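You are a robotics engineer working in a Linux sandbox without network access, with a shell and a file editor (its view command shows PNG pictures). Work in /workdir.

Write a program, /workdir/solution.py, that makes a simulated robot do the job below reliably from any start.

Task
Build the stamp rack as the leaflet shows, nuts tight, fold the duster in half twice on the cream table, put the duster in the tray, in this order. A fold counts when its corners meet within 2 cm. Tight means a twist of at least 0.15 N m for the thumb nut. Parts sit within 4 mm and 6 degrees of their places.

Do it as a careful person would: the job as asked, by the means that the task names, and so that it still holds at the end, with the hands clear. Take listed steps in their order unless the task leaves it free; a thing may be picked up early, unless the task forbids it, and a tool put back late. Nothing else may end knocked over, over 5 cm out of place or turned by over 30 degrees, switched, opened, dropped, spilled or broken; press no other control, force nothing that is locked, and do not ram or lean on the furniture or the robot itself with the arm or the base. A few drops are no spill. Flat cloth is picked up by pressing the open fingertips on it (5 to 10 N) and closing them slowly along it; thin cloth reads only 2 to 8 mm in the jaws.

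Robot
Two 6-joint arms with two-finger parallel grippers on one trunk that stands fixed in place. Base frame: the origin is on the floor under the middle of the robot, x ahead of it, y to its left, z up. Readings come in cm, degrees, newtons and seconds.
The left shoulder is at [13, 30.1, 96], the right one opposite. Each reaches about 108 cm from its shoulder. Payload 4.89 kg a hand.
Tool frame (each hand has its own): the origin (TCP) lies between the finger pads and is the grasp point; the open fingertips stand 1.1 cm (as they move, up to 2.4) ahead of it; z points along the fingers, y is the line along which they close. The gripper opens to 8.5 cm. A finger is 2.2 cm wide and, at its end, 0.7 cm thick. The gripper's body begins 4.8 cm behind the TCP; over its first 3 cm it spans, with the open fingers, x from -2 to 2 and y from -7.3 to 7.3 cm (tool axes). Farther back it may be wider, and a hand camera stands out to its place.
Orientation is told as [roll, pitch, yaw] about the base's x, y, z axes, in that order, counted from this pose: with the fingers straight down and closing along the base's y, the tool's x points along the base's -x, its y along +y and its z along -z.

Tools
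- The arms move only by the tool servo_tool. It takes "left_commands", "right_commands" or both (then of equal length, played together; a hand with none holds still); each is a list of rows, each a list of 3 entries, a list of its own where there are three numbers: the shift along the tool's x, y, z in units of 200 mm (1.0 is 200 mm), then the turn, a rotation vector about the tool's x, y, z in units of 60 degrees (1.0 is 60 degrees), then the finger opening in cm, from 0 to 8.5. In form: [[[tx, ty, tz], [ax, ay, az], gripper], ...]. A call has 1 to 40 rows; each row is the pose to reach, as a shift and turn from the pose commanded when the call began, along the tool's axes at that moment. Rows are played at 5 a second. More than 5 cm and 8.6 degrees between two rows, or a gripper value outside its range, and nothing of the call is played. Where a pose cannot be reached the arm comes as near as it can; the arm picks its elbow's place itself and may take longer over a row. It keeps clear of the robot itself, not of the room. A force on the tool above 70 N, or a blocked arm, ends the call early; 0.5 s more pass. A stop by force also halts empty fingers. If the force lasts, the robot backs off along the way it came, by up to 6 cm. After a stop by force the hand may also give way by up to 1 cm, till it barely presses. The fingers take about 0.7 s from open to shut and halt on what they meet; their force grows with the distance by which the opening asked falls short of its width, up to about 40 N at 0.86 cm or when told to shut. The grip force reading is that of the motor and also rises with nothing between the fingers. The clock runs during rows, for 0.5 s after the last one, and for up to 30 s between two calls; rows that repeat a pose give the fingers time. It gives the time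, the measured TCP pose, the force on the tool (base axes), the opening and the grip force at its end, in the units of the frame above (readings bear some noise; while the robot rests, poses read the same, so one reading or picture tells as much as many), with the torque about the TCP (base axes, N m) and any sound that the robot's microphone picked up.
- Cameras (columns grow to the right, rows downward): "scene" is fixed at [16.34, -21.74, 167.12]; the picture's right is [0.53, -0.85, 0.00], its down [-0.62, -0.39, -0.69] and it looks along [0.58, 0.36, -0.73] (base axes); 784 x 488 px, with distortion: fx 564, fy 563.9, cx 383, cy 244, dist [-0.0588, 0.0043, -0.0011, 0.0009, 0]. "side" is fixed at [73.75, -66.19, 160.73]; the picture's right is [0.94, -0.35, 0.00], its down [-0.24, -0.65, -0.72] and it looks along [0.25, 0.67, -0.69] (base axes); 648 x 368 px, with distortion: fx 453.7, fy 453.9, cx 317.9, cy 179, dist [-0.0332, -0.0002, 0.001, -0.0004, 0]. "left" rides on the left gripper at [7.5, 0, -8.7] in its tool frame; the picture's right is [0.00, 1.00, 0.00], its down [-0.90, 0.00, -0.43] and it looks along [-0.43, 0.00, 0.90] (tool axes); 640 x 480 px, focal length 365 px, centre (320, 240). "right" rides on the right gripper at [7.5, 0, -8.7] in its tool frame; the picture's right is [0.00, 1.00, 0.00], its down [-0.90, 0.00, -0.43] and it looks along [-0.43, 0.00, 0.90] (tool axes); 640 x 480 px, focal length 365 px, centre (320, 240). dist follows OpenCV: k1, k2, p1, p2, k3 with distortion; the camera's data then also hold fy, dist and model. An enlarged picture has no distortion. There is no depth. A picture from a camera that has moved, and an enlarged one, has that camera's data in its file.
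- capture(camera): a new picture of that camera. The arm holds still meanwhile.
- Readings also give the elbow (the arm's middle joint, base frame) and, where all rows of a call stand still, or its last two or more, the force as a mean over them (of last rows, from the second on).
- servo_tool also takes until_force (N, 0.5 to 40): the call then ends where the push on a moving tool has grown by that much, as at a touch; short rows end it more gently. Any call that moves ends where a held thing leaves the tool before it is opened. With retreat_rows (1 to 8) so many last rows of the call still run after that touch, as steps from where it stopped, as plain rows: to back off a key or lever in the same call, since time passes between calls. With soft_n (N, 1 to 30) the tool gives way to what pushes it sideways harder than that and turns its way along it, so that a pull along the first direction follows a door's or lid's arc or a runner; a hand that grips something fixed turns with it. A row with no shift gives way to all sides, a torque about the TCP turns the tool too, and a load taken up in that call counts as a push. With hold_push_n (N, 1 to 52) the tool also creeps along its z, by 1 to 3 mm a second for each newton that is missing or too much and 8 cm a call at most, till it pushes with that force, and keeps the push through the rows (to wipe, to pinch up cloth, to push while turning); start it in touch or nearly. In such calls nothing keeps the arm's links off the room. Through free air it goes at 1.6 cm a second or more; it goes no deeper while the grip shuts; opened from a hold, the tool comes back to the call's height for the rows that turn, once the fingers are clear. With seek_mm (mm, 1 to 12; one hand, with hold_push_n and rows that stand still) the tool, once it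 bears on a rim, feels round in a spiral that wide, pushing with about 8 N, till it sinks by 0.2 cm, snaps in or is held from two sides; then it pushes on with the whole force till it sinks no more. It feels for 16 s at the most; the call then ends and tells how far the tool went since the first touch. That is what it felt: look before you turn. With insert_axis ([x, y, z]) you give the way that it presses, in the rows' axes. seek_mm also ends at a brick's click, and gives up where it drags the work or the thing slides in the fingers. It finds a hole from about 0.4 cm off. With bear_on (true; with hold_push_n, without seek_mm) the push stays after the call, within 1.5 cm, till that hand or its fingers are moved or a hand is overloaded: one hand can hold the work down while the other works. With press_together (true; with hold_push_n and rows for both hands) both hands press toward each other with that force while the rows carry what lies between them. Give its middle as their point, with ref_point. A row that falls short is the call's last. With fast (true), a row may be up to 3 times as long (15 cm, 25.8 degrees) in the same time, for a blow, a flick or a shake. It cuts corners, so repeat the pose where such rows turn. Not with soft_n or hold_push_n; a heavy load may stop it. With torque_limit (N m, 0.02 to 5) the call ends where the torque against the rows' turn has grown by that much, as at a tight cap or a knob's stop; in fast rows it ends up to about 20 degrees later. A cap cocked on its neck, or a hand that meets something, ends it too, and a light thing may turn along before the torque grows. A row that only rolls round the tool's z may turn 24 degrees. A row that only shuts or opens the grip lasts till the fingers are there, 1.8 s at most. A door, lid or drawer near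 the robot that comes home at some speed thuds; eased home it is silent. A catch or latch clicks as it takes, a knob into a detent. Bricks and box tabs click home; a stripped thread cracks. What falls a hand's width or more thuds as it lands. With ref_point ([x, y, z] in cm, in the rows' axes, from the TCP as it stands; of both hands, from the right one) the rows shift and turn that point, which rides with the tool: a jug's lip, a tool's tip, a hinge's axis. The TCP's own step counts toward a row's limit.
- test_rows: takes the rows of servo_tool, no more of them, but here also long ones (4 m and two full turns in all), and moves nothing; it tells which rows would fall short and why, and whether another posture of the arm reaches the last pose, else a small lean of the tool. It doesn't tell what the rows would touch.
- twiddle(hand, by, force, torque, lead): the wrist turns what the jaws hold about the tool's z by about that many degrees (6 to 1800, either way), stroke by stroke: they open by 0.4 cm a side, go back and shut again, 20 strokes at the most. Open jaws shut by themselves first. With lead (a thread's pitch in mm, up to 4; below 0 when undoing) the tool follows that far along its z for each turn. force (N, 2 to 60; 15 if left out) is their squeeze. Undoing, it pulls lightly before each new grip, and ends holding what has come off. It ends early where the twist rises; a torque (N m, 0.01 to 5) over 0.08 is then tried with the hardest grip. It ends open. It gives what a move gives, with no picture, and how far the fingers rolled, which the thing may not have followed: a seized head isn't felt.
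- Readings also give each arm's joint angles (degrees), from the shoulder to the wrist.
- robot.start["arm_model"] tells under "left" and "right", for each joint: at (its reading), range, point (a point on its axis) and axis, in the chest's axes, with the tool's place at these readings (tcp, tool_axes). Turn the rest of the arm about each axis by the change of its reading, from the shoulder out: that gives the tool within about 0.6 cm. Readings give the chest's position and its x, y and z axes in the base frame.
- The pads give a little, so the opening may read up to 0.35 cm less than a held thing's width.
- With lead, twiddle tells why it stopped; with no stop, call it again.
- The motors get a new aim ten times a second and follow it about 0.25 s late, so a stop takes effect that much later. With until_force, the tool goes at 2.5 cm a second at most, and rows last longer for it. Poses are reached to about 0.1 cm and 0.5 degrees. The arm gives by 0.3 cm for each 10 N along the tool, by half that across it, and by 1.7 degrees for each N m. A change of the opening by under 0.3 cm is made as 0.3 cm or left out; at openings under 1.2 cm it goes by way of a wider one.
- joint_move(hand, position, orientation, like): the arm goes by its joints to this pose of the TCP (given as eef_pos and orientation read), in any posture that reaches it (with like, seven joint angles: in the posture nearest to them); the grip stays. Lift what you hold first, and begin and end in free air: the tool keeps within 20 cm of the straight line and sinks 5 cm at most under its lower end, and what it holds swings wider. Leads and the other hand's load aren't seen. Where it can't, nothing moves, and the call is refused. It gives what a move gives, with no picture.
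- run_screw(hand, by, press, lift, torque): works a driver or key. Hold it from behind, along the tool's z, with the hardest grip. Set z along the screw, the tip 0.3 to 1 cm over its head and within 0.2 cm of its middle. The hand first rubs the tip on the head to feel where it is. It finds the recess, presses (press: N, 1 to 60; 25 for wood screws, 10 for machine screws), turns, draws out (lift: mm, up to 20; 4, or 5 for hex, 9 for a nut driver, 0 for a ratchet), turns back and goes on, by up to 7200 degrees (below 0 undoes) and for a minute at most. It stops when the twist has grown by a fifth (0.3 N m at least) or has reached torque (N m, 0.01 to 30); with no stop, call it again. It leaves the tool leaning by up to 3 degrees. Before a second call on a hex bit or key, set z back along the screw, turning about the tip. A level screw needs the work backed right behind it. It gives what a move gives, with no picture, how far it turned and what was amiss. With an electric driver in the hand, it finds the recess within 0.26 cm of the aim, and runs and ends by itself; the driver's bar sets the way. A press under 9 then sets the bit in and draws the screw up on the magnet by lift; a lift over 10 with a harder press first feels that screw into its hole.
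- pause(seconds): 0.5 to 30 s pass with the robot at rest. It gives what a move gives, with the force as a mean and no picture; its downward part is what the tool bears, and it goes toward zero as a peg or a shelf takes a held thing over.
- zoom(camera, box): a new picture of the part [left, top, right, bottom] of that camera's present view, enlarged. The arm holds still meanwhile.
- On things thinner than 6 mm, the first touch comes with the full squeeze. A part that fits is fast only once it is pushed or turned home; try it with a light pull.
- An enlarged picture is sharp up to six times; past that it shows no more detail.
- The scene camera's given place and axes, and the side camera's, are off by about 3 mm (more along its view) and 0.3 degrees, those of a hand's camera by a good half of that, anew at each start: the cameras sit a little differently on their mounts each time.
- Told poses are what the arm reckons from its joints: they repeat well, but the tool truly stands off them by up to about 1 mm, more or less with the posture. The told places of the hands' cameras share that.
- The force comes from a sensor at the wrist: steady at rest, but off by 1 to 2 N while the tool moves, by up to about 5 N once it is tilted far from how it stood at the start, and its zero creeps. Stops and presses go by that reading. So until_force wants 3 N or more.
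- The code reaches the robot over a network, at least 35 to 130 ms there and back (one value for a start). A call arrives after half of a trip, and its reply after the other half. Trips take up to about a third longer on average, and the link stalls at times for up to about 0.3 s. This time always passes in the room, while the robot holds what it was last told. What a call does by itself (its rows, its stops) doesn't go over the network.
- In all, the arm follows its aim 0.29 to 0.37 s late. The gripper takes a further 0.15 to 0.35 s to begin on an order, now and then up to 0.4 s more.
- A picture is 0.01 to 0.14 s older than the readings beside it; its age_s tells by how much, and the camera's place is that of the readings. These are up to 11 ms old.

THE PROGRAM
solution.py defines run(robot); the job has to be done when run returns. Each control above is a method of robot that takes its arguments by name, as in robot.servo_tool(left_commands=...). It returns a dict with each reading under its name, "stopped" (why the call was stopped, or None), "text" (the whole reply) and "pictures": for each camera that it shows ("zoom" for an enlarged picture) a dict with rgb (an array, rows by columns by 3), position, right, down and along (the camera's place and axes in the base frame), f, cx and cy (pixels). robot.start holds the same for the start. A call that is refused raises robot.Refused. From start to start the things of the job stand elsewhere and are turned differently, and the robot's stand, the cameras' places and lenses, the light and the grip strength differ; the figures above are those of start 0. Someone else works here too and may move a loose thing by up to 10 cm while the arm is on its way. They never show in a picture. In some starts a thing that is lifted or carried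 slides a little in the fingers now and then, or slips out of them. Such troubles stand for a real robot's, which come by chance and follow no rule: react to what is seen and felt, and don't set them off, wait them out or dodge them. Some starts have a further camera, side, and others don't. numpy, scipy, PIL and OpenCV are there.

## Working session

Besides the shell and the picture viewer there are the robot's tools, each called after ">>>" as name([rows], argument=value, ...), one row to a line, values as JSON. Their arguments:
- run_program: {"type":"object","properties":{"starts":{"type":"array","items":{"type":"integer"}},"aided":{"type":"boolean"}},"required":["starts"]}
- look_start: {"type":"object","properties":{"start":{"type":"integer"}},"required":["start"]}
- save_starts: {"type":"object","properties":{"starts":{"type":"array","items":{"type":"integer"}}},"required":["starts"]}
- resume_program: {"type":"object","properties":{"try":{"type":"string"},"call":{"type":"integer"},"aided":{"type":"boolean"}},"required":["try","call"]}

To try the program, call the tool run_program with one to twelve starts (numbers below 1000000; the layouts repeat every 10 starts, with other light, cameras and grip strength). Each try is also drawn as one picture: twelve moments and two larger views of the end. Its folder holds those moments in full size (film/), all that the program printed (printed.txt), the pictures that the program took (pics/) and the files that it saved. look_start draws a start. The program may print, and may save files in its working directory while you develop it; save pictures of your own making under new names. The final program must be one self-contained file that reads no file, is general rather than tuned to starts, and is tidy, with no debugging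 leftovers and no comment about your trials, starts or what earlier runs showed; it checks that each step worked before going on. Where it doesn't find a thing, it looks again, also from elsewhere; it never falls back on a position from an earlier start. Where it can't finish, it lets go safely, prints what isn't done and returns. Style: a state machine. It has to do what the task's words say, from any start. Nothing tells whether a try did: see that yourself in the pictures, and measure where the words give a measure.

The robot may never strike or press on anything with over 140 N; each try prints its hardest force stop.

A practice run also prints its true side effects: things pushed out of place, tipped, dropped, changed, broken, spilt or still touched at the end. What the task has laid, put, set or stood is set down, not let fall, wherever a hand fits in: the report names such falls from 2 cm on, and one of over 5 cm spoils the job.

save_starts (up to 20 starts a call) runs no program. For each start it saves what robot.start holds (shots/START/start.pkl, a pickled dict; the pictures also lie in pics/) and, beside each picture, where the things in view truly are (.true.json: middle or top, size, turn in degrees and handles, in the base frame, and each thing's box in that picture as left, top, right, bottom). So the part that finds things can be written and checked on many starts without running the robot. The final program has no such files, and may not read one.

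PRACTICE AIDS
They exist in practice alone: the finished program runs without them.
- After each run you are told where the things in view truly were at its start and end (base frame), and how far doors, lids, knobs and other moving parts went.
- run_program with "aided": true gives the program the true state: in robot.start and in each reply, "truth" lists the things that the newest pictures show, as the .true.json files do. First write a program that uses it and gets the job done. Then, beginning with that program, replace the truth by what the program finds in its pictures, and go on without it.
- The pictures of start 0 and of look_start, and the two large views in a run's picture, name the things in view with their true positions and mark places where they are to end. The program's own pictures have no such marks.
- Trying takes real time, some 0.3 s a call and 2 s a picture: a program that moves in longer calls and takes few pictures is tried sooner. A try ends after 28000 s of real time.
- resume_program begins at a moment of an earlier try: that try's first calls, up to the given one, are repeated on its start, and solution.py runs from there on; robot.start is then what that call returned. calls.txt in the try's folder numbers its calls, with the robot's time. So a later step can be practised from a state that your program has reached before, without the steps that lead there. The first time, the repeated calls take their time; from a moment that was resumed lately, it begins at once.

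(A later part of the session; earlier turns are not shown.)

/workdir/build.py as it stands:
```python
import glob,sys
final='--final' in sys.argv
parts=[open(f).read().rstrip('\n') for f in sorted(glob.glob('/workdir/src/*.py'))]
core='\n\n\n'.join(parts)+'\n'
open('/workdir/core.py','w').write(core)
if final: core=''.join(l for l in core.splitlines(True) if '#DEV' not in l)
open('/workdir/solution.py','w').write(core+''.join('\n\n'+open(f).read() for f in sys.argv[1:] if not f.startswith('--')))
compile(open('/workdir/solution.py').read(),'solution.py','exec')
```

```bash
cd /workdir && ls && wc -l src/*.py && cat src/80_cloth.py && cat dev_c.py dev_e1.py
```

```text
build.py
core.py
cs.py
dev.py
dev_a.py
dev_c.py
dev_e1.py
dev_log.py
ed.py
exp1.py
lib0.py
mont.py
pics
runs
sh.py
shots
show_truth.py
solution.py
src
start0
tmp
vis.py
    28 src/00_head.py
   109 src/10_geom.py
   196 src/15_shapes.py
   271 src/20_arm.py
   255 src/30_vision.py
   202 src/40_bench.py
   296 src/50_plan.py
   266 src/60_handling.py
   330 src/70_rack.py
    59 src/75_outline.py
   153 src/80_cloth.py
    61 src/90_job.py
  2226 total
# ---------------------------------------------------------------- the duster

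LONG, SHORT = 34.0, 22.0
# point: the middle between the open fingertips; along: the line on which they close;
# drift: how far the hand moves along that line meanwhile.
Pinch = namedtuple("Pinch", "point along opening drift")


class Folder:
    """Spreads, folds and carries the duster with both hands."""

    def __init__(self, rig, bench):
        self.rig, self.bench = rig, bench
        self.left, self.right = self.arms = rig.left, rig.right
        self.tray = Part("tray", "blue")
        self.holding = set()

    @property
    def front(self):
        return self.bench.limits[0][0]

    @property
    def lane(self):
        """The right and left end of the free stretch of table between the tray and the board."""
        left = self.bench.board.cloud[:, 1].min()
        return max(left - 46, -999 if self.tray.pose is None else self.tray.cloud[:, 1].max()), left

    def space(self):
        return Space(self.bench)

    def travel(self, goals, opening=None):
        """Take empty hands to their poses, over the rack's height."""
        ways = {}
        for arm, goal in goals.items():
            height = max(min(arm.aim[2, 3], goal[2, 3]), TABLE + 18)
            ends = [shifted(end, Z * max(height - end[2, 3], 0)) for end in (arm.aim, goal)]
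            far = norm((goal[:3, 3] - arm.aim[:3, 3])[:2]) > 6
            ways[arm] = [arm.drawn_in(frame) for frame in (ends if far else [arm.aim, goal]) + [goal]]
        self.rig.follow(self.rig.together(ways, 4.5, opening, rest=1))

    def carry(self, ways, step=3.0, rest=1):
        """Take the hands through their poses and check that they still hold the duster."""
        try:
            self.rig.follow(self.rig.together(ways, step, rest=rest))
        finally:
            self.note("carry", *[f"{arm.side} {arm.opening} {arm.force}" for arm in self.holding], "")  #DEV
            if any(arm.opening < 0.05 for arm in self.holding):
                raise Slipped("the duster slipped out of the fingers")

    def aside(self, arm):
        """A pose in which the hand is out of the way and out of sight."""
        y = self.lane[1] + 8 if arm is self.left else self.lane[0] - 14
        return hand_pose((self.front - 2, y, TABLE + 24))

    def outline(self, view, z=TABLE + 0.2):
        rack = [part for part in self.bench.known() if part.colour in ("walnut", "red")]
        try:  #DEV
            outline = None; outline = Outline(view, "red", z, rack)  #DEV
        finally:  #DEV
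            self.draw(view, outline)  #DEV
        return Outline(view, "red", z, rack)

    def overview(self, arm=None, beyond=0.0):
        """The duster's outline as seen from high above the lane."""
        arm = arm or self.left
        y = np.mean(self.lane) - (14 if arm is self.right else 0)
        goals = {other: self.aside(other) for other in self.arms if other not in self.holding}
        self.travel({**goals, arm: hand_pose((self.front + 13 + beyond, y, TABLE + 46))}, WIDE)
        return self.outline(self.rig.look(arm))

    def find_tray(self, attempt=0):
        y = self.bench.board.middle[1] - 70 + (0, -15, 15)[attempt % 3]
        self.travel({self.right: hand_pose((self.front + 15, y, TABLE + 44))}, WIDE)
        view = self.rig.look(self.right)
        frame = shifted(Outline(view, "blue", TABLE + TRAY_RIM).frame, -Z * TRAY_RIM)
        fit = fit_shape(self.tray.shape, frame, [view], SLIDING, COARSE)
        self.note("tray", fit.pose[:3, 3], bearing(fit.pose[:3, 0]), fit.score); self.draw(view, None)  #DEV
        if fit.score < 0.3:
            raise Setback("the tray is not in sight")
        self.tray.pose = fit.pose
        self.bench.fixtures = [self.tray]

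    def pinch_pose(self, arm, pinch):
        """The cost and the pose of the hand that makes a pinch most easily, or None."""
        planner, space, options = Planner(self.bench, arm), self.space(), []
        for side, slant in itertools.product((90, -90), (0, 12, -12, 24, -24, 34, -34)):
            frame = hand_pose(pinch.point, bearing(pinch.along) + side) @ pose((0, 0, 0), turn(Y * slant))
            frame = frame @ pose((0.75 * np.sign(slant), 0, -fingertip(pinch.opening)))
            way = [shifted(frame, by) for by in (0.6 * Z, 0.6 * Z + pinch.drift * pinch.along, 7 * Z)]
            strains = [planner.strain(at) for at in way]
            if None not in strains and all(space.admits_hand(arm, at, pinch.opening, 0.5) for at in way):
                options.append((max(strains) + abs(slant) / 2, frame))
        return min(options, key=lambda option: option[0], default=None)

    def pinch_poses(self, pinches):
        options = {arm: self.pinch_pose(arm, pinch) for arm, pinch in pinches.items()}
        if None in options.values():
            raise Setback("the hand cannot get at the duster there")
        return {arm: frame for arm, (_, frame) in options.items()}

    def pinch(self, pinches, force=8):
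        """Press the open fingertips on the cloth and close them slowly along it."""
        frames = self.pinch_poses(pinches)
        self.carry({arm: [shifted(frame, 2.0 * Z)] for arm, frame in frames.items()}, 1.5)
        self.rig.play(self.rig.together({arm: [shifted(frame, 0.1 * Z)] for arm, frame in frames.items()}, 0.4),
                      until_force=6)
        tracks = {}
        for arm, pinch in pinches.items():
            shares = [0.0] * 7 + list(np.linspace(0, 1, 14)) + [1.0] * 3
            openings = [pinch.opening * (1 - share) for share in shares]
            tracks[arm] = [(shifted(arm.aim, share * pinch.drift * pinch.along)
                            @ pose(Z * (fingertip(pinch.opening) - fingertip(pinch.opening * (1 - share)))), opening)
                           for share, opening in zip(shares, openings[1:] + [0.0])]
        self.rig.play(tracks, hold_push_n=force)
        self.note("pinched", *[f"{arm.side} {arm.opening} {arm.force} {arm.position}" for arm in pinches])  #DEV
        self.holding |= set(pinches)
        self.carry({arm: [shifted(arm.aim, 2.0 * Z)] for arm in pinches}, 1.0)

    def take_tips(self, tips, make):
        """Look at the tips again from close by and pinch them; make gives a hand's pinch for a tip."""
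        pinches = {arm: make(arm, tip) for arm, tip in tips.items()}
        frames = self.pinch_poses(pinches)
        self.travel({arm: shifted(frame, 7 * Z) for arm, frame in frames.items()}, next(iter(pinches.values())).opening)
        tips = {arm: self.outline(self.rig.look(arm)).tip_near(tip.point, 3.0) for arm, tip in tips.items()}
        self.pinch({arm: make(arm, tip) for arm, tip in tips.items()})
        return tips

    def let_go(self, *arms, opening=5.5):
        self.holding -= set(arms)
        self.rig.play({arm: [(arm.aim, share * opening) for share in (0.2, 0.4, 0.6, 0.8, 1, 1, 1)] for arm in arms})
        self.carry({arm: [shifted(arm.aim, 6 * Z)] for arm in arms}, 1.5)

    def reaching(self, arm, point, yaw=0.0):
        """The pose with the shut fingertips at a point, leant outward no more than the arm's length demands."""
        for lean in range(0, 50, 5):
            frame = hand_pose(point, yaw, lean, arm.outward(point)) @ pose(-Z * fingertip(0))
            if arm.reaches(frame, 1.0):
                break
        return frame

    def trail(self):
        """Let the duster hang from the left hand, then lay it out to the right. Returns the tip that hung lowest."""
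        arm, x, left = self.left, self.front + 12, self.lane[1]
        start = arm.aim[:3, 3]
        points = [at_height(start, TABLE + 20) - 3 * heading(arm.outward(start)),
                  (min(start[0], x + 12), min(start[1], left - 24), TABLE + 42), (x, left - 44, TABLE + 42)]
        self.carry({arm: [self.reaching(arm, point) for point in points]}, rest=5)
        points = [(x, left - 44, TABLE + 38), (x, left - 9, TABLE + 4), (x, left - 2, TABLE + 1.2)]
        self.carry({arm: [self.reaching(arm, point) for point in points]}, 2.5)
        return self.overview(self.right).tip_toward(-Y)

    def note(self, *a): pass  #DEV
    def draw(self, *a): pass  #DEV
def TD():
    return next((t for t in SPY.truth or [] if t['name']=='duster'),None)
def _draw(self,view,o):
    t=TD();SPY.log.append(dict(label='cloth',call=SPY.calls,views=[_pack(view)],outline=None if o is None else o.points[::2],tips=[] if o is None else [tuple(x) for x in o.tips],truth=t))
    say(f'#{len(SPY.log)-1}','-' if o is None else f'area {o.area:.0f} {o.length:.1f}x{o.width:.1f}',t and (t['own_corners'],t['lies_open']))
Folder.draw=_draw;Folder.note=lambda self,*a: say(*a)
def setup(robot):
    rig=Rig(robot);b=Builder(rig,rig.left)
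    for arm in (rig.left,rig.right): rig.calibrate(arm)
    rig.move(rig.right,[hand_pose((52,-25,TABLE+28))])
    b.travel(hand_pose((68,56,TABLE+30)),WIDE);v=rig.look(rig.left);b.bench.search(b.bench.board,[v]);m=b.bench.board.middle
    b.travel(hand_pose(at_height(m,TABLE+30)+(4,-13,0)),WIDE);v=rig.look(rig.left);b.bench.search(b.bench.base,[v])
    for t in list(SPY.truth):
        if t['name'] in('round stamp','thumb nut','stamp knob') and t['centre'][1]<m[1]-12.5:
            c=np.array(t['centre']);z=max(t['foot_top_z'][1]-1.3,74.3)+2.3;up=hand_pose(at_height(c,95),90 if c[1]>m[1]-16 else 0);dn=shifted(up,Z*(z-95));far=hand_pose((m[0]+2,m[1]+24,95))
            rig.glide(rig.left,[up,dn],grip=5.,rest=2);rig.set_grip(rig.left,0);rig.glide(rig.left,[up,far]);rig.set_grip(rig.left,5.)
    for i in (1,2,3,4,5,9,10,11):
        p=b.candidates(PLACES[i])[0];p.pose=b.target(PLACES[i]);p.fitted=True
    F=Folder(rig,b.bench);F.find_tray();say('STATE',b.bench.board.pose[:3,3].tolist(),b.bench.base.pose[:3,3].tolist(),b.bench.base.yaw)
    return F
def scene(F):
    p=F.rig.robot.capture(camera='scene')['pictures']['scene'];t=TD()
    SPY.log.append(dict(label='scene',jpg=cv2.imencode('.jpg',p['rgb'][...,::-1])[1].tobytes(),cam={k:v for k,v in p.items() if k!='rgb'},truth=t));say(f'#{len(SPY.log)-1} scene',t and t['own_corners'])
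def main(robot):
    SPY.limit=420;SPY.wall=1100
    F=setup(robot);L,R=F.arms
    across=lambda arm,tip: Pinch(tip.point+3.2*tip.inward,cross(Z,tip.inward),5.0,0.0)
    diag=lambda arm,tip: Pinch(tip.point+3.0*tip.inward,tip.inward,5.0,2.5)
    def pair(x,z,span,yaws,y=None):
        y=np.mean(F.lane) if y is None else y
        return [F.reaching(a,(x,y+s*span/2,TABLE+z),w) for a,s,w in zip(F.arms,(1,-1),yaws)]
    def go(stages,**k): F.carry({a:[s[i] for s in stages] for i,a in enumerate(F.arms)},**k)
    for attempt in range(3):
      try:
        o=F.overview(beyond=6)
        opts=[(c[0]+t.angle/3-t.sharpness/3,t) for t in o.tips for c in [F.pinch_pose(L,across(L,t))] if c]
        tip=min(opts,key=lambda e:e[0])[1]
        for k in range(3):
            F.take_tips({L:tip},across);tip=F.trail();length=norm((tip.point-L.position)[:2]);print('trail',round(length,1),round(tip.angle))
            if length>33.5: break
            F.let_go(L);F.travel({R:F.aside(R)})
        F.take_tips({R:tip},across)
        span=norm(L.position-R.position);f=F.front;yw=(-60,60)
        go([pair(f+12,24,span-2,yw),pair(f+25,24,span-.5,yw)],rest=4);scene(F)
        go([pair(f+25,20,span-.5,yw),pair(f+9,4,span-.5,yw),pair(f+4,.8,span-.5,yw)],step=2)
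        F.let_go(L,R)
        o=F.overview();a=o.tip_toward(Y-.3*X)
        d=min((t for t in o.tips),key=lambda t:abs(norm(t.point-a.point)-LONG)+abs(t.angle-90)/10)
        print('diag',round(span,1),round(o.area),'edge',round(norm(d.point-a.point),1),round(d.angle))
        F.take_tips({L:a,R:d},across)
        span=norm(L.position-R.position);yw=(-45,45)
        go([pair(f+12,14,span-2,yw),pair(f+14,30,span-1,yw),pair(f+25,26,span,yw)],rest=4);scene(F)
        go([pair(f+25,21,span,yw),pair(f+8,4,span,yw),pair(f+4,.8,span,yw)],step=2)
        F.let_go(L,R)
        o=F.overview();print('laid',round(span,1),round(o.area),round(o.length,1),round(o.width,1),TD()['lies_open'])
        F.take_tips({L:o.tip_toward(Y-X),R:o.tip_toward(-Y-X)},diag)
        span=norm(L.position-R.position);yw=[lean_and_yaw(a.aim)[1] for a in F.arms]
        go([pair(f+14,26,span,yw),pair(f+25,26,span,yw)],rest=4);scene(F)
        go([pair(f+25,20,span,yw),pair(f+9,4,span,yw),pair(f+5,.8,span,yw)],step=2)
        F.let_go(L,R)
        o=F.overview();print('laid2',round(span,1),round(o.area),round(o.length,1),round(o.width,1),TD()['lies_open'])
        return
      except Setback as e:
        print(e);scene(F)
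        if F.holding: F.let_go(*F.holding)
```

```bash
cd /workdir && cat src/75_outline.py && cat cs.py
```

```text
# ---------------------------------------------------------------- silhouettes

# inward: the direction that halves the angle; sharpness: by how much the outline turns right at the point.
Tip = namedtuple("Tip", "point inward angle sharpness")


class Outline:
    """The silhouette of the largest thing of a colour in a view, laid onto a level plane."""

    PITCH = 0.1

    def __init__(self, view, colour, z, others=()):
        mask = (view.likeness(colour) > 0.5).astype(np.uint8) * view.clear
        for part in others:
            hull = view.project(apply(part.pose, part.shape.hull))
            cv2.fillConvexPoly(mask, cv2.convexHull(hull.round().astype(np.int32)), 0)
        mask = cv2.morphologyEx(mask, cv2.MORPH_CLOSE, np.ones((3, 3), np.uint8))
        contours = cv2.findContours(mask, cv2.RETR_EXTERNAL, cv2.CHAIN_APPROX_NONE)[0]
        contour = max(contours, key=cv2.contourArea, default=None)
        if contour is None or cv2.contourArea(contour) < 1500:
            raise Setback(f"nothing large and {colour} is in sight")
        ring = view.onto(np.r_[contour[:, 0], contour[:1, 0]], z)
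        run = np.r_[0, np.cumsum(norm(np.diff(ring, axis=0)))]
        ring = np.column_stack([np.interp(np.arange(0, run[-1], self.PITCH), run, column) for column in ring.T])
        self.points = gaussian_filter1d(ring, 1.0, axis=0, mode="wrap")
        self.free = pick_pixels(cv2.erode(view.clear, np.ones((7, 7), np.uint8)), view.project(self.points)) > 0
        self.polygon = self.points[:, :2].astype(np.float32)
        self.area = cv2.contourArea(self.polygon)
        (x, y), sides, angle = cv2.minAreaRect(self.polygon)
        self.length, self.width = max(sides), min(sides)
        self.frame = level((x, y, z), wrap(angle + 90 * (sides[0] > sides[1]), 180))

    def depth(self, point):
        """How far inside the silhouette a point is (below zero: outside)."""
        return cv2.pointPolygonTest(self.polygon, (float(point[0]), float(point[1])), True)

    def legs(self, length):
        return [unit(np.roll(self.points, side * round(length / self.PITCH), 0) - self.points) for side in (1, -1)]

    @cached_property
    def tips(self):
        """The places where the outline comes to a point."""
        wide, close = (np.degrees(np.arccos(np.clip((a * b).sum(1), -1, 1))) for a, b in map(self.legs, (2.5, 0.7)))
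        inward, blunt = unit(sum(self.legs(4.0))), wide + 0.5 * close
        peaks = np.flatnonzero((blunt == -maximum_filter1d(-blunt, 41, mode="wrap")) & (wide < 150) & self.free)
        return [Tip(self.points[k], inward[k], wide[k], 180 - close[k])
                for k in peaks if self.depth(self.points[k] + inward[k]) > 0]

    def tip_toward(self, direction):
        """The tip that lies farthest in a direction."""
        if not self.tips:
            raise Setback("the duster shows no corner")
        return max(self.tips, key=lambda tip: tip.point @ unit(direction) - tip.angle / 40)

    def tip_near(self, point, within):
        tips = [tip for tip in self.tips if norm((tip.point - point)[:2]) < within]
        if not tips:
            raise Setback("the duster's corner is no longer where it was")
        return min(tips, key=lambda tip: norm((tip.point - point)[:2]) + tip.angle / 40)
# python3 cs.py [-cols] 013_50:1,2 013_51:all  -> top-down sheet of logged cloth entries
import sys;sys.path.insert(0,'/workdir')
from dev import *
a=sys.argv[1:];cols=6
if a[0].startswith('-'): cols=int(a[0][1:]);a=a[1:]
S=min(1560//cols,520);ims=[]
def tile(e,name,raw=False):
    t=e['truth']
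    if e['label']=='scene':
        im=cv2.imdecode(np.frombuffer(e['jpg'],np.uint8),1);c=e['cam']
        P=np.array([c['right'],c['down'],c['along']])@((np.array(t['centre']) if t else np.array([75,20,80]))-c['position']);u=P[:2]/P[2]*c['f']+(c['cx'],c['cy']);k=S/(52*c['f']/P[2])
        im=cv2.warpAffine(im,np.array([[k,0,S/2-k*u[0]],[0,k,S/2-k*u[1]]]),(S,S),flags=cv2.INTER_CUBIC)
    else:
        v=unpack(e['views'][0]);o=e['outline']
        if o is None or raw or v.eye[2]<100:
            k=S/640;im=cv2.copyMakeBorder(cv2.resize(v.rgb[::-1,::-1,::-1],None,fx=k,fy=k,interpolation=cv2.INTER_AREA),0,S,0,0,0)[:S,:S].copy();px=lambda q:tuple((((639,479)-v.project(q))*k).astype(int).tolist())
        else:
            c=(o.min(0)+o.max(0))/2;w=max(np.ptp(o,axis=0).max()+5,24);k=S/w
            g=np.stack(np.meshgrid(*[w/2-np.arange(S)/k]*2,indexing='ij'),-1);P=np.concatenate([g+c[:2],np.full((S,S,1),c[2])],-1)
            im=np.ascontiguousarray(pick_pixels(v.rgb,v.project(P))[...,::-1])
            def px(q): q=v.onto(v.project(q),c[2]);return int((w/2-q[1]+c[1])*k),int((w/2-q[0]+c[0])*k)
        for p,i,an,sh in e['tips']:
            if an<125: cv2.line(im,px(p),px(p-1.5*i),(255,0,0),1)
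        if o is not None:
            for q in o[::4]: cv2.circle(im,px(q),0,(255,255,0),-1)
        for j,q in enumerate(t['own_corners'] if t else []): cv2.circle(im,px(q),2,[(0,255,0),(0,255,255),(255,255,255),(0,0,0)][j],-1)
    cv2.putText(im,name,(2,11),0,.4,(0,0,255));return im
for x in a:
    r,ns=x.split(':');L=load(r.replace('_','_start'))
    if ns=='all': ns=[i for i,e in enumerate(L) if e['label']=='scene' or e['label']=='cloth' and e['outline'] is not None and e['views'][0]['eye'][2]>100]
    elif ns=='top': ns=[i for i,e in enumerate(L) if e['label']=='cloth' and e['outline'] is not None and e['views'][0]['eye'][2]>100]
    else: ns=list(map(int,ns.split(',')))
    ims+=[tile(L[n],f"{r.split('_')[1]}#{n}") for n in ns]
cv2.imwrite('/workdir/tmp/a.png',vs([hs(ims[i:i+cols]) for i in range(0,len(ims),cols)]))
```

```bash
cd /workdir && python3 build.py dev_log.py dev_c.py dev_e1.py && cat src/20_arm.py && cat dev_log.py
```

```text
# ---------------------------------------------------------------- the arms

CAMERA = np.array([7.5, 0.0, -8.7])
GIVE = 0.03
LANDMARKS = np.array([(0, 0, 0), (0, 0, -20), CAMERA])
Posture = namedtuple("Posture", "pan roll spare joints")


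def fingertip(opening):
    """How far the fingertips stand ahead of the TCP."""
    return math.sqrt(5.715 ** 2 - (opening / 2 - 0.6) ** 2) - 3.285


@lru_cache(maxsize=256)
def hand_boxes(opening):
    """The hand as boxes (low and high corner, tool frame); the first four are the fingers."""
    tip, gap, outer = fingertip(opening), opening / 2, 6.3 + 0.12 * opening
    paired = [(1.1, gap, gap + 0.7, tip - 3.8, tip),
              (0.8, gap + 0.7, gap + 1.35, tip - 3.8, tip - 0.65),
              (1.9, max(gap - 0.3, 0), gap + 3.0, tip - 5.4, tip - 3.8),
              (2.0, min(gap, 2.5), (gap + 3.6 + outer) / 2, tip - 6.9, tip - 5.4),
              (2.0, min(gap, 2.5), outer, -9.6, tip - 6.9)]
    boxes = []
    for half, near, far, back, front in paired:
        boxes += [((-half, near, back), (half, far, front)), ((-half, -far, back), (half, -near, front))]
    boxes += [((-1.6, -4.3, -9.6), (1.6, 4.3, -4.8)), ((-3.6, -3.8, -20), (3.6, 3.8, -9.6)),
              ((-5.4, -1.6, -12.5), (-3, 1.6, -8)), ((3, -1.5, -13), (10, 1.5, -7.9))]
    return np.array(boxes)


class Arm:
    """One arm: its readings, the pose it was last told to take, and what it can reach."""

    def __init__(self, side, start):
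        self.side = side
        model = start["arm_model"][side]
        point, axis = np.array(model["point"]), np.array(model["axis"])
        across = axis[1]
        self.shoulder = point[0] + start["chest position"]
        self.upper = norm(cross(point[3] - point[1], across))
        self.fore = norm(cross(point[4] - point[3], across))
        self.offset = (point[5] - point[0]) @ across
        self.knuckle = abs((point[6] - point[5]) @ axis[5])
        self.length = abs((np.array(model["tcp"]) - point[5]) @ axis[6])
        self.camera_shift = np.zeros(3)
        self.white = None
        self.read(start)
        self.aim = self.pose
        self.grip = min(self.opening, WIDE)

    def read(self, reply):
        rotation = Rotation.from_euler("xyz", reply[f"{self.side}_orientation"], degrees=True)
        self.pose = pose(reply[f"{self.side}_eef_pos"], rotation.as_matrix() @ DOWN)
        self.force = np.array(reply[f"{self.side}_wrist_force"], float)
        self.torque = np.array(reply[f"{self.side}_torque"], float)
        self.opening = float(reply[f"{self.side}_opening"])

    @property
    def position(self):
        return self.pose[:3, 3]

    @property
    def unloaded(self):
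        """Where the tool would be if the arm did not give way to a clear push."""
        return shifted(self.pose, -GIVE * self.force * (norm(self.force) > 7))

    def posture(self, frame):
        """The arm's posture for a tool pose; spare is below zero if a limit is passed."""
        along = frame[:3, 2]
        wrist = frame[:3, 3] - self.length * along - self.shoulder
        radius = max(math.hypot(wrist[0], wrist[1]), abs(self.offset) + 1)
        pan = bearing(wrist) - math.degrees(math.asin(self.offset / radius))
        out, across = heading(pan), heading(pan + 90)
        link = cross(along, across)
        squareness = math.sqrt(link @ link)
        link /= max(squareness, 1e-6)
        knuckle = wrist - self.knuckle * link
        end = knuckle - self.offset * across
        span = math.sqrt(end @ end)
        roll = math.degrees(math.atan2(cross(link, frame[:3, 0]) @ along, -link @ frame[:3, 0]))
        spare = min(self.upper + self.fore - 0.5 - span, span - 24,
                    (171 - abs(roll)) / 3, (squareness - 0.5) * 30)
        raised = math.acos(min(1.0, (self.upper ** 2 + span ** 2 - self.fore ** 2) / (2 * self.upper * span)))
        rise = math.atan2(end[2], end @ out) + raised
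        elbow = self.upper * (math.cos(rise) * out + math.sin(rise) * Z)
        joints = np.array([wrist + 8 * along, wrist - 2 * along, wrist, knuckle - 2 * link, knuckle, end, elbow])
        return Posture(pan, roll, spare, joints + self.shoulder)

    def reaches(self, frame, spare=0.0):
        return self.posture(frame).spare >= spare

    def outward(self, point):
        return bearing(np.asarray(point)[:2] - self.shoulder[:2])

    def drawn_in(self, frame):
        """The pose, moved toward the shoulder as far as the arm's length demands."""
        inward = -heading(self.outward(frame[:3, 3]))
        for distance in np.arange(0, 25, 0.25):
            if self.reaches(shifted(frame, inward * distance)):
                return shifted(frame, inward * distance)
        return frame

    def between(self, start, goal):
        """The way between two poses as a function of its share, and the angle turned on it.

        The hand turns the way round that keeps the last joint inside its range.
        """
        (lean0, yaw0), (lean1, yaw1) = lean_and_yaw(start), lean_and_yaw(goal)
        first, last = self.posture(start), self.posture(goal)
        expected = last.roll + last.pan - first.roll - first.pan
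        spin = expected + wrap(yaw1 - yaw0 - expected)

        def way(share):
            rotation = turn(lean0 + share * (lean1 - lean0)) @ turn(Z * (yaw0 + share * spin)) @ DOWN
            return pose(start[:3, 3] + share * (goal[:3, 3] - start[:3, 3]), rotation)

        probes = [way(share)[:3, :3] for share in np.linspace(0, 1, 5)]
        return way, 4 * max(norm(turn_vector(a.T @ b)) for a, b in zip(probes, probes[1:]))

    def line(self, goals, step=4.0, start=None):
        """Poses through the goals, near enough to each other to be rows."""
        poses, start = [], self.aim if start is None else start
        for goal in goals:
            way, angle = self.between(start, goal)
            count = max(1, math.ceil(norm(goal[:3, 3] - start[:3, 3]) / step), math.ceil(angle / 7.8))
            poses += [way((k + 1) / count) for k in range(count)]
            start = goal
        return poses

    def row(self, frame, grip):
        change = inverse(self.aim) @ frame
        return [(change[:3, 3] / 20).tolist(), (turn_vector(change[:3, :3]) / 60).tolist(), float(grip)]


class Rig:
    """The robot's controls, in terms of poses in the base frame."""

    def __init__(self, robot):
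        self.robot = robot
        self.left, self.right = Arm("left", robot.start), Arm("right", robot.start)
        self.reply = robot.start
        self.heard = ""

    def servo(self, commands, **options):
        rows = {f"{arm.side}_commands": rows for arm, rows in commands.items()}
        try:
            self.reply = self.robot.servo_tool(**rows, **options)
        except self.robot.Refused as refusal:
            raise Setback(f"a move was refused: {refusal}") from refusal
        self.left.read(self.reply)
        self.right.read(self.reply)
        self.heard += "".join(line for line in self.reply["text"].splitlines() if "heard" in line)
        return self.reply["stopped"]

    def play(self, tracks, **options):
        """Play equally long lists of (pose, opening). Returns why the call stopped early, or None."""
        tracks = {arm: list(track) for arm, track in tracks.items()}
        while any(tracks.values()):
            count = 40
            for arm, track in tracks.items():
                turned = [np.trace(arm.aim[:3, :3].T @ frame[:3, :3]) < -0.9 for frame, _ in track[:count]]
                count = max(1, turned.index(True)) if any(turned) else len(turned)
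            commands = {arm: [arm.row(*entry) for entry in track[:count]] for arm, track in tracks.items()}
            stopped = self.servo(commands, **options)
            if not stopped and "hand out of" in self.reply["text"]:
                stopped = "out of reach"
            for arm, track in tracks.items():
                arm.aim, arm.grip = track[count - 1]
                del track[:count]
                astray = norm(arm.position - arm.aim[:3, 3]) > 0.8 + 0.07 * norm(arm.force)
                if astray and not stopped and "hold_push_n" not in options:
                    stopped = "fell short"
            for arm in tracks:
                if stopped or "hold_push_n" in options:
                    arm.aim = arm.unloaded
                elif norm(arm.force) < 5:
                    arm.aim = arm.between(arm.aim, arm.pose)[0](0.35)
            if stopped:
                return stopped
        return None

    def follow(self, tracks):
        """Play tracks through free air. If anything stops them, go back a little; that is a setback."""
        ways = {arm: [arm.aim] + [frame for frame, _ in track] for arm, track in tracks.items()}
        stopped = self.play(tracks)
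        if stopped:
            for arm, way in ways.items():
                reached = np.argmin([norm(apply(frame, LANDMARKS) - apply(arm.pose, LANDMARKS)).sum() for frame in way])
                self.glide(arm, way[max(reached - 2, 0):reached + 1][::-1])
            raise Setback(f"the hand stopped on its way ({stopped})")

    def glide(self, arm, goals, step=4.0, grip=None, rest=0, **options):
        """Move one hand through the goals. Returns why it stopped early, or None."""
        poses = arm.line(goals, step)
        grip = arm.grip if grip is None else grip
        return self.play({arm: [(frame, grip) for frame in poses + poses[-1:] * rest]}, **options)

    def move(self, arm, goals, step=4.0, grip=None, rest=0):
        """Move one hand through free air; anything that stops it is a setback."""
        stopped = self.glide(arm, goals, step, grip, rest)
        if stopped == "fell short":
            stopped = self.glide(arm, goals[-1:], step, grip, rest)
        if stopped:
            raise Setback(f"the {arm.side} hand stopped on its way ({stopped})")

    def together(self, goals, step=3.0, grip=None, rest=0):
        """Tracks that take the hands through equally many goals, arriving at each at the same time."""
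        tracks = {arm: [] for arm in goals}
        for stage in zip(*goals.values()):
            starts = [track[-1][0] if track else arm.aim for arm, track in tracks.items()]
            count = max(len(arm.line([goal], step, start)) for arm, start, goal in zip(goals, starts, stage))
            for arm, start, goal in zip(goals, starts, stage):
                way = arm.between(start, goal)[0]
                tracks[arm] += [(way((k + 1) / count), arm.grip if grip is None else grip) for k in range(count)]
        return {arm: track + track[-1:] * rest for arm, track in tracks.items()}

    def set_grip(self, arm, opening):
        self.play({arm: [(arm.aim, opening)]})

    def settle(self, arm, goal, point=(0.0, 0.0, 0.0), tolerance=0.04, tries=5):
        """Nudge the hand until a point that rides with it is over its place in the goal pose."""
        for _ in range(tries):
            error = apply(goal, point) - apply(arm.pose, point)
            if norm(error[:2]) <= tolerance and abs(error[2]) <= 0.15:
                return
            self.move(arm, [shifted(arm.aim, 0.8 * error)])

    def roll(self, arm, angle, grip, sink=0.0, step=23.0, lead_in=0, end_grip=None, **options):
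        """Turn the hand about its own axis, sinking as it goes."""
        count = max(1, math.ceil(abs(angle) / step))
        shares = [0.0] * lead_in + [(k + 1) / count for k in range(count)]
        rows = [[[0.0, 0.0, share * sink / 20], [0.0, 0.0, share * angle / 60], grip] for share in shares]
        if end_grip is not None:
            rows.append(rows[-1][:2] + [end_grip])
        stopped = self.servo({arm: rows}, **options)
        arm.grip = rows[-1][2]
        arm.aim = arm.unloaded if stopped or "hold_push_n" in options else arm.aim @ level(Z * sink, angle)
        return stopped

    def calibrate(self, arm):
        """Learn the table's white and, from the open fingers, where the hand's camera really sits."""
        if arm.opening < WIDE - 0.2:
            self.set_grip(arm, WIDE)
        arm.white = self.look(arm).white
        shift, score = camera_offset([self.look(arm, (left, 270, left + 160, 390)) for left in (80, 400)])
        if score > 0.5:
            arm.camera_shift = arm.camera_shift + shift

    def look(self, arm, box=None):
        """A picture from the hand's camera, enlarged if a box is given."""
        try:
            if box is None:
                picture = self.robot.capture(camera=arm.side)["pictures"][arm.side]
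            else:
                picture = self.robot.zoom(camera=arm.side, box=[int(v) for v in box])["pictures"]["zoom"]
        except self.robot.Refused as refusal:
            raise Setback(f"a picture was refused: {refusal}") from refusal
        return View(picture, arm.pose, arm.opening, arm.camera_shift, arm.white)

    def look_at(self, arm, points, margin=1.0):
        """An enlarged picture that just holds the points."""
        local = apply(inverse(arm.pose), points) - CAMERA - arm.camera_shift
        depth = np.maximum(local @ (-0.43, 0.0, 0.903), 1.0)
        pixels = np.c_[local[:, 1], local @ (-0.903, 0.0, -0.43)] * 365 / depth[:, None] + (320, 240)
        border = margin * 365 / depth.min()
        low, high = np.maximum(pixels.min(0) - border, 0), np.minimum(pixels.max(0) + border, (640, 480))
        size = np.array([4, 3]) * math.ceil(np.clip(max((high - low) / (4, 3)), 32, 160))
        if size[0] > 560:
            return self.look(arm)
        corner = np.clip(np.round((low + high - size) / 2), 0, (640, 480) - size)
        return self.look(arm, [*corner, *(corner + size)])
import pickle, traceback, time as _time, builtins as _bi
np.set_printoptions(suppress=True, precision=2, linewidth=200)
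NAMES={'base':'stamp rack base','pad':'small ink pad','post':'rack post','bar':'slotted bar','stamp':'round stamp','nut':'thumb nut','knob':'stamp knob'}
class Stop(BaseException): pass
_TXT=[];_BRIEF=[]
class Spy:
    def __init__(s, robot): s.r=robot; s.truth=robot.start.get('truth'); s.clock=robot.start.get('clock',0); s.calls=0; s.pics=0; s.log=[]; s.limit=1e9; s.wall=1e9; s.t0=_time.time()
    def __getattr__(s, name):
        f=getattr(s.r,name)
        if name not in ('servo_tool','capture','zoom','pause','joint_move','twiddle'): return f
        def g(**k):
            if s.clock>s.limit or _time.time()-s.t0>s.wall: raise Stop()
            o=f(**k); s.calls+=1; s.clock=o.get('clock',s.clock)
            if name in('capture','zoom'): s.truth=o.get('truth'); s.pics+=1
            for l in o['text'].splitlines():
                if 'heard' in l or 'hand out of' in l or 'left the' in l or '70 N' in l or 'block' in l: say('!!',l[:200])
            return o
        return g
SPY=None
def _fmt(a): return f'{a:.2f}' if isinstance(a,(float,np.floating)) else str(a)
def say(*a): _TXT.append(' '.join([f'[{SPY.calls} {SPY.clock:.0f}s]',*map(_fmt,a)]))
def print(*a): say('>>',*a);_BRIEF.append(_TXT[-1][:110])
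def _note(self,label,part,*a): say(label,getattr(part,'name',part),*a)
def _err(p):
    T=[t for t in SPY.truth or [] if t['name']==NAMES.get(p.kind)]
    if not T or p.pose is None: return ''
    t=min(T,key=lambda t:norm(p.middle-t['centre']))
    return f"err {p.middle-t['centre']} tilt {p.tilt:.0f}/{t['tilt']}"+('' if p.kind in('nut','knob') else f" yaw {wrap(p.yaw-90-t['yaw']):.1f}")
def _pack(v): return dict(jpg=cv2.imencode('.jpg',v.rgb,[1,96,cv2.IMWRITE_JPEG_SAMPLING_FACTOR,cv2.IMWRITE_JPEG_SAMPLING_FACTOR_444])[1].tobytes(),**{k:getattr(v,k) for k in('tool','opening','eye','axes','focal','centre','white')})
def _show(self,label,views,part=None,*a):
    B=self.bench
    SPY.log.append(dict(label=label,call=SPY.calls,views=[_pack(v) for v in views],poses=[None if p.pose is None else p.pose.copy() for p in B.parts],fitted=[p.fitted for p in B.parts],part=None if part is None else B.parts.index(part),truth=SPY.truth,heaps=B.heaps))
    n=len(SPY.log)-1
    if part is None: say(f'#{n}',label,' '.join(f"{p.name}:{'MISSING' if p.pose is None else f'{p.middle.round(1)}/{p.tilt:.0f}'}" for p in B.parts if not p.fitted))
    else: say(f'#{n}',label,part.name,part.middle,_err(part) or f'tilt {part.tilt:.0f}',*a)
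Handler.note=_note;Handler.show=_show
_run=run
def main(robot): _run(robot)
def run(robot):
    global SPY
    SPY=Spy(robot)
    try: main(SPY)
    except Stop: print('LIMIT')
    except Exception: _TXT.append(traceback.format_exc());_BRIEF.append(_TXT[-1][-400:])
    pickle.dump(SPY.log,open('log.pkl','wb'))
    print('END real',round(_time.time()-SPY.t0),'pics',SPY.pics)
    open('log.txt','w').write('\n'.join(_TXT)+'\n')
    _bi.print('\n'.join(_BRIEF[-12:]))
```

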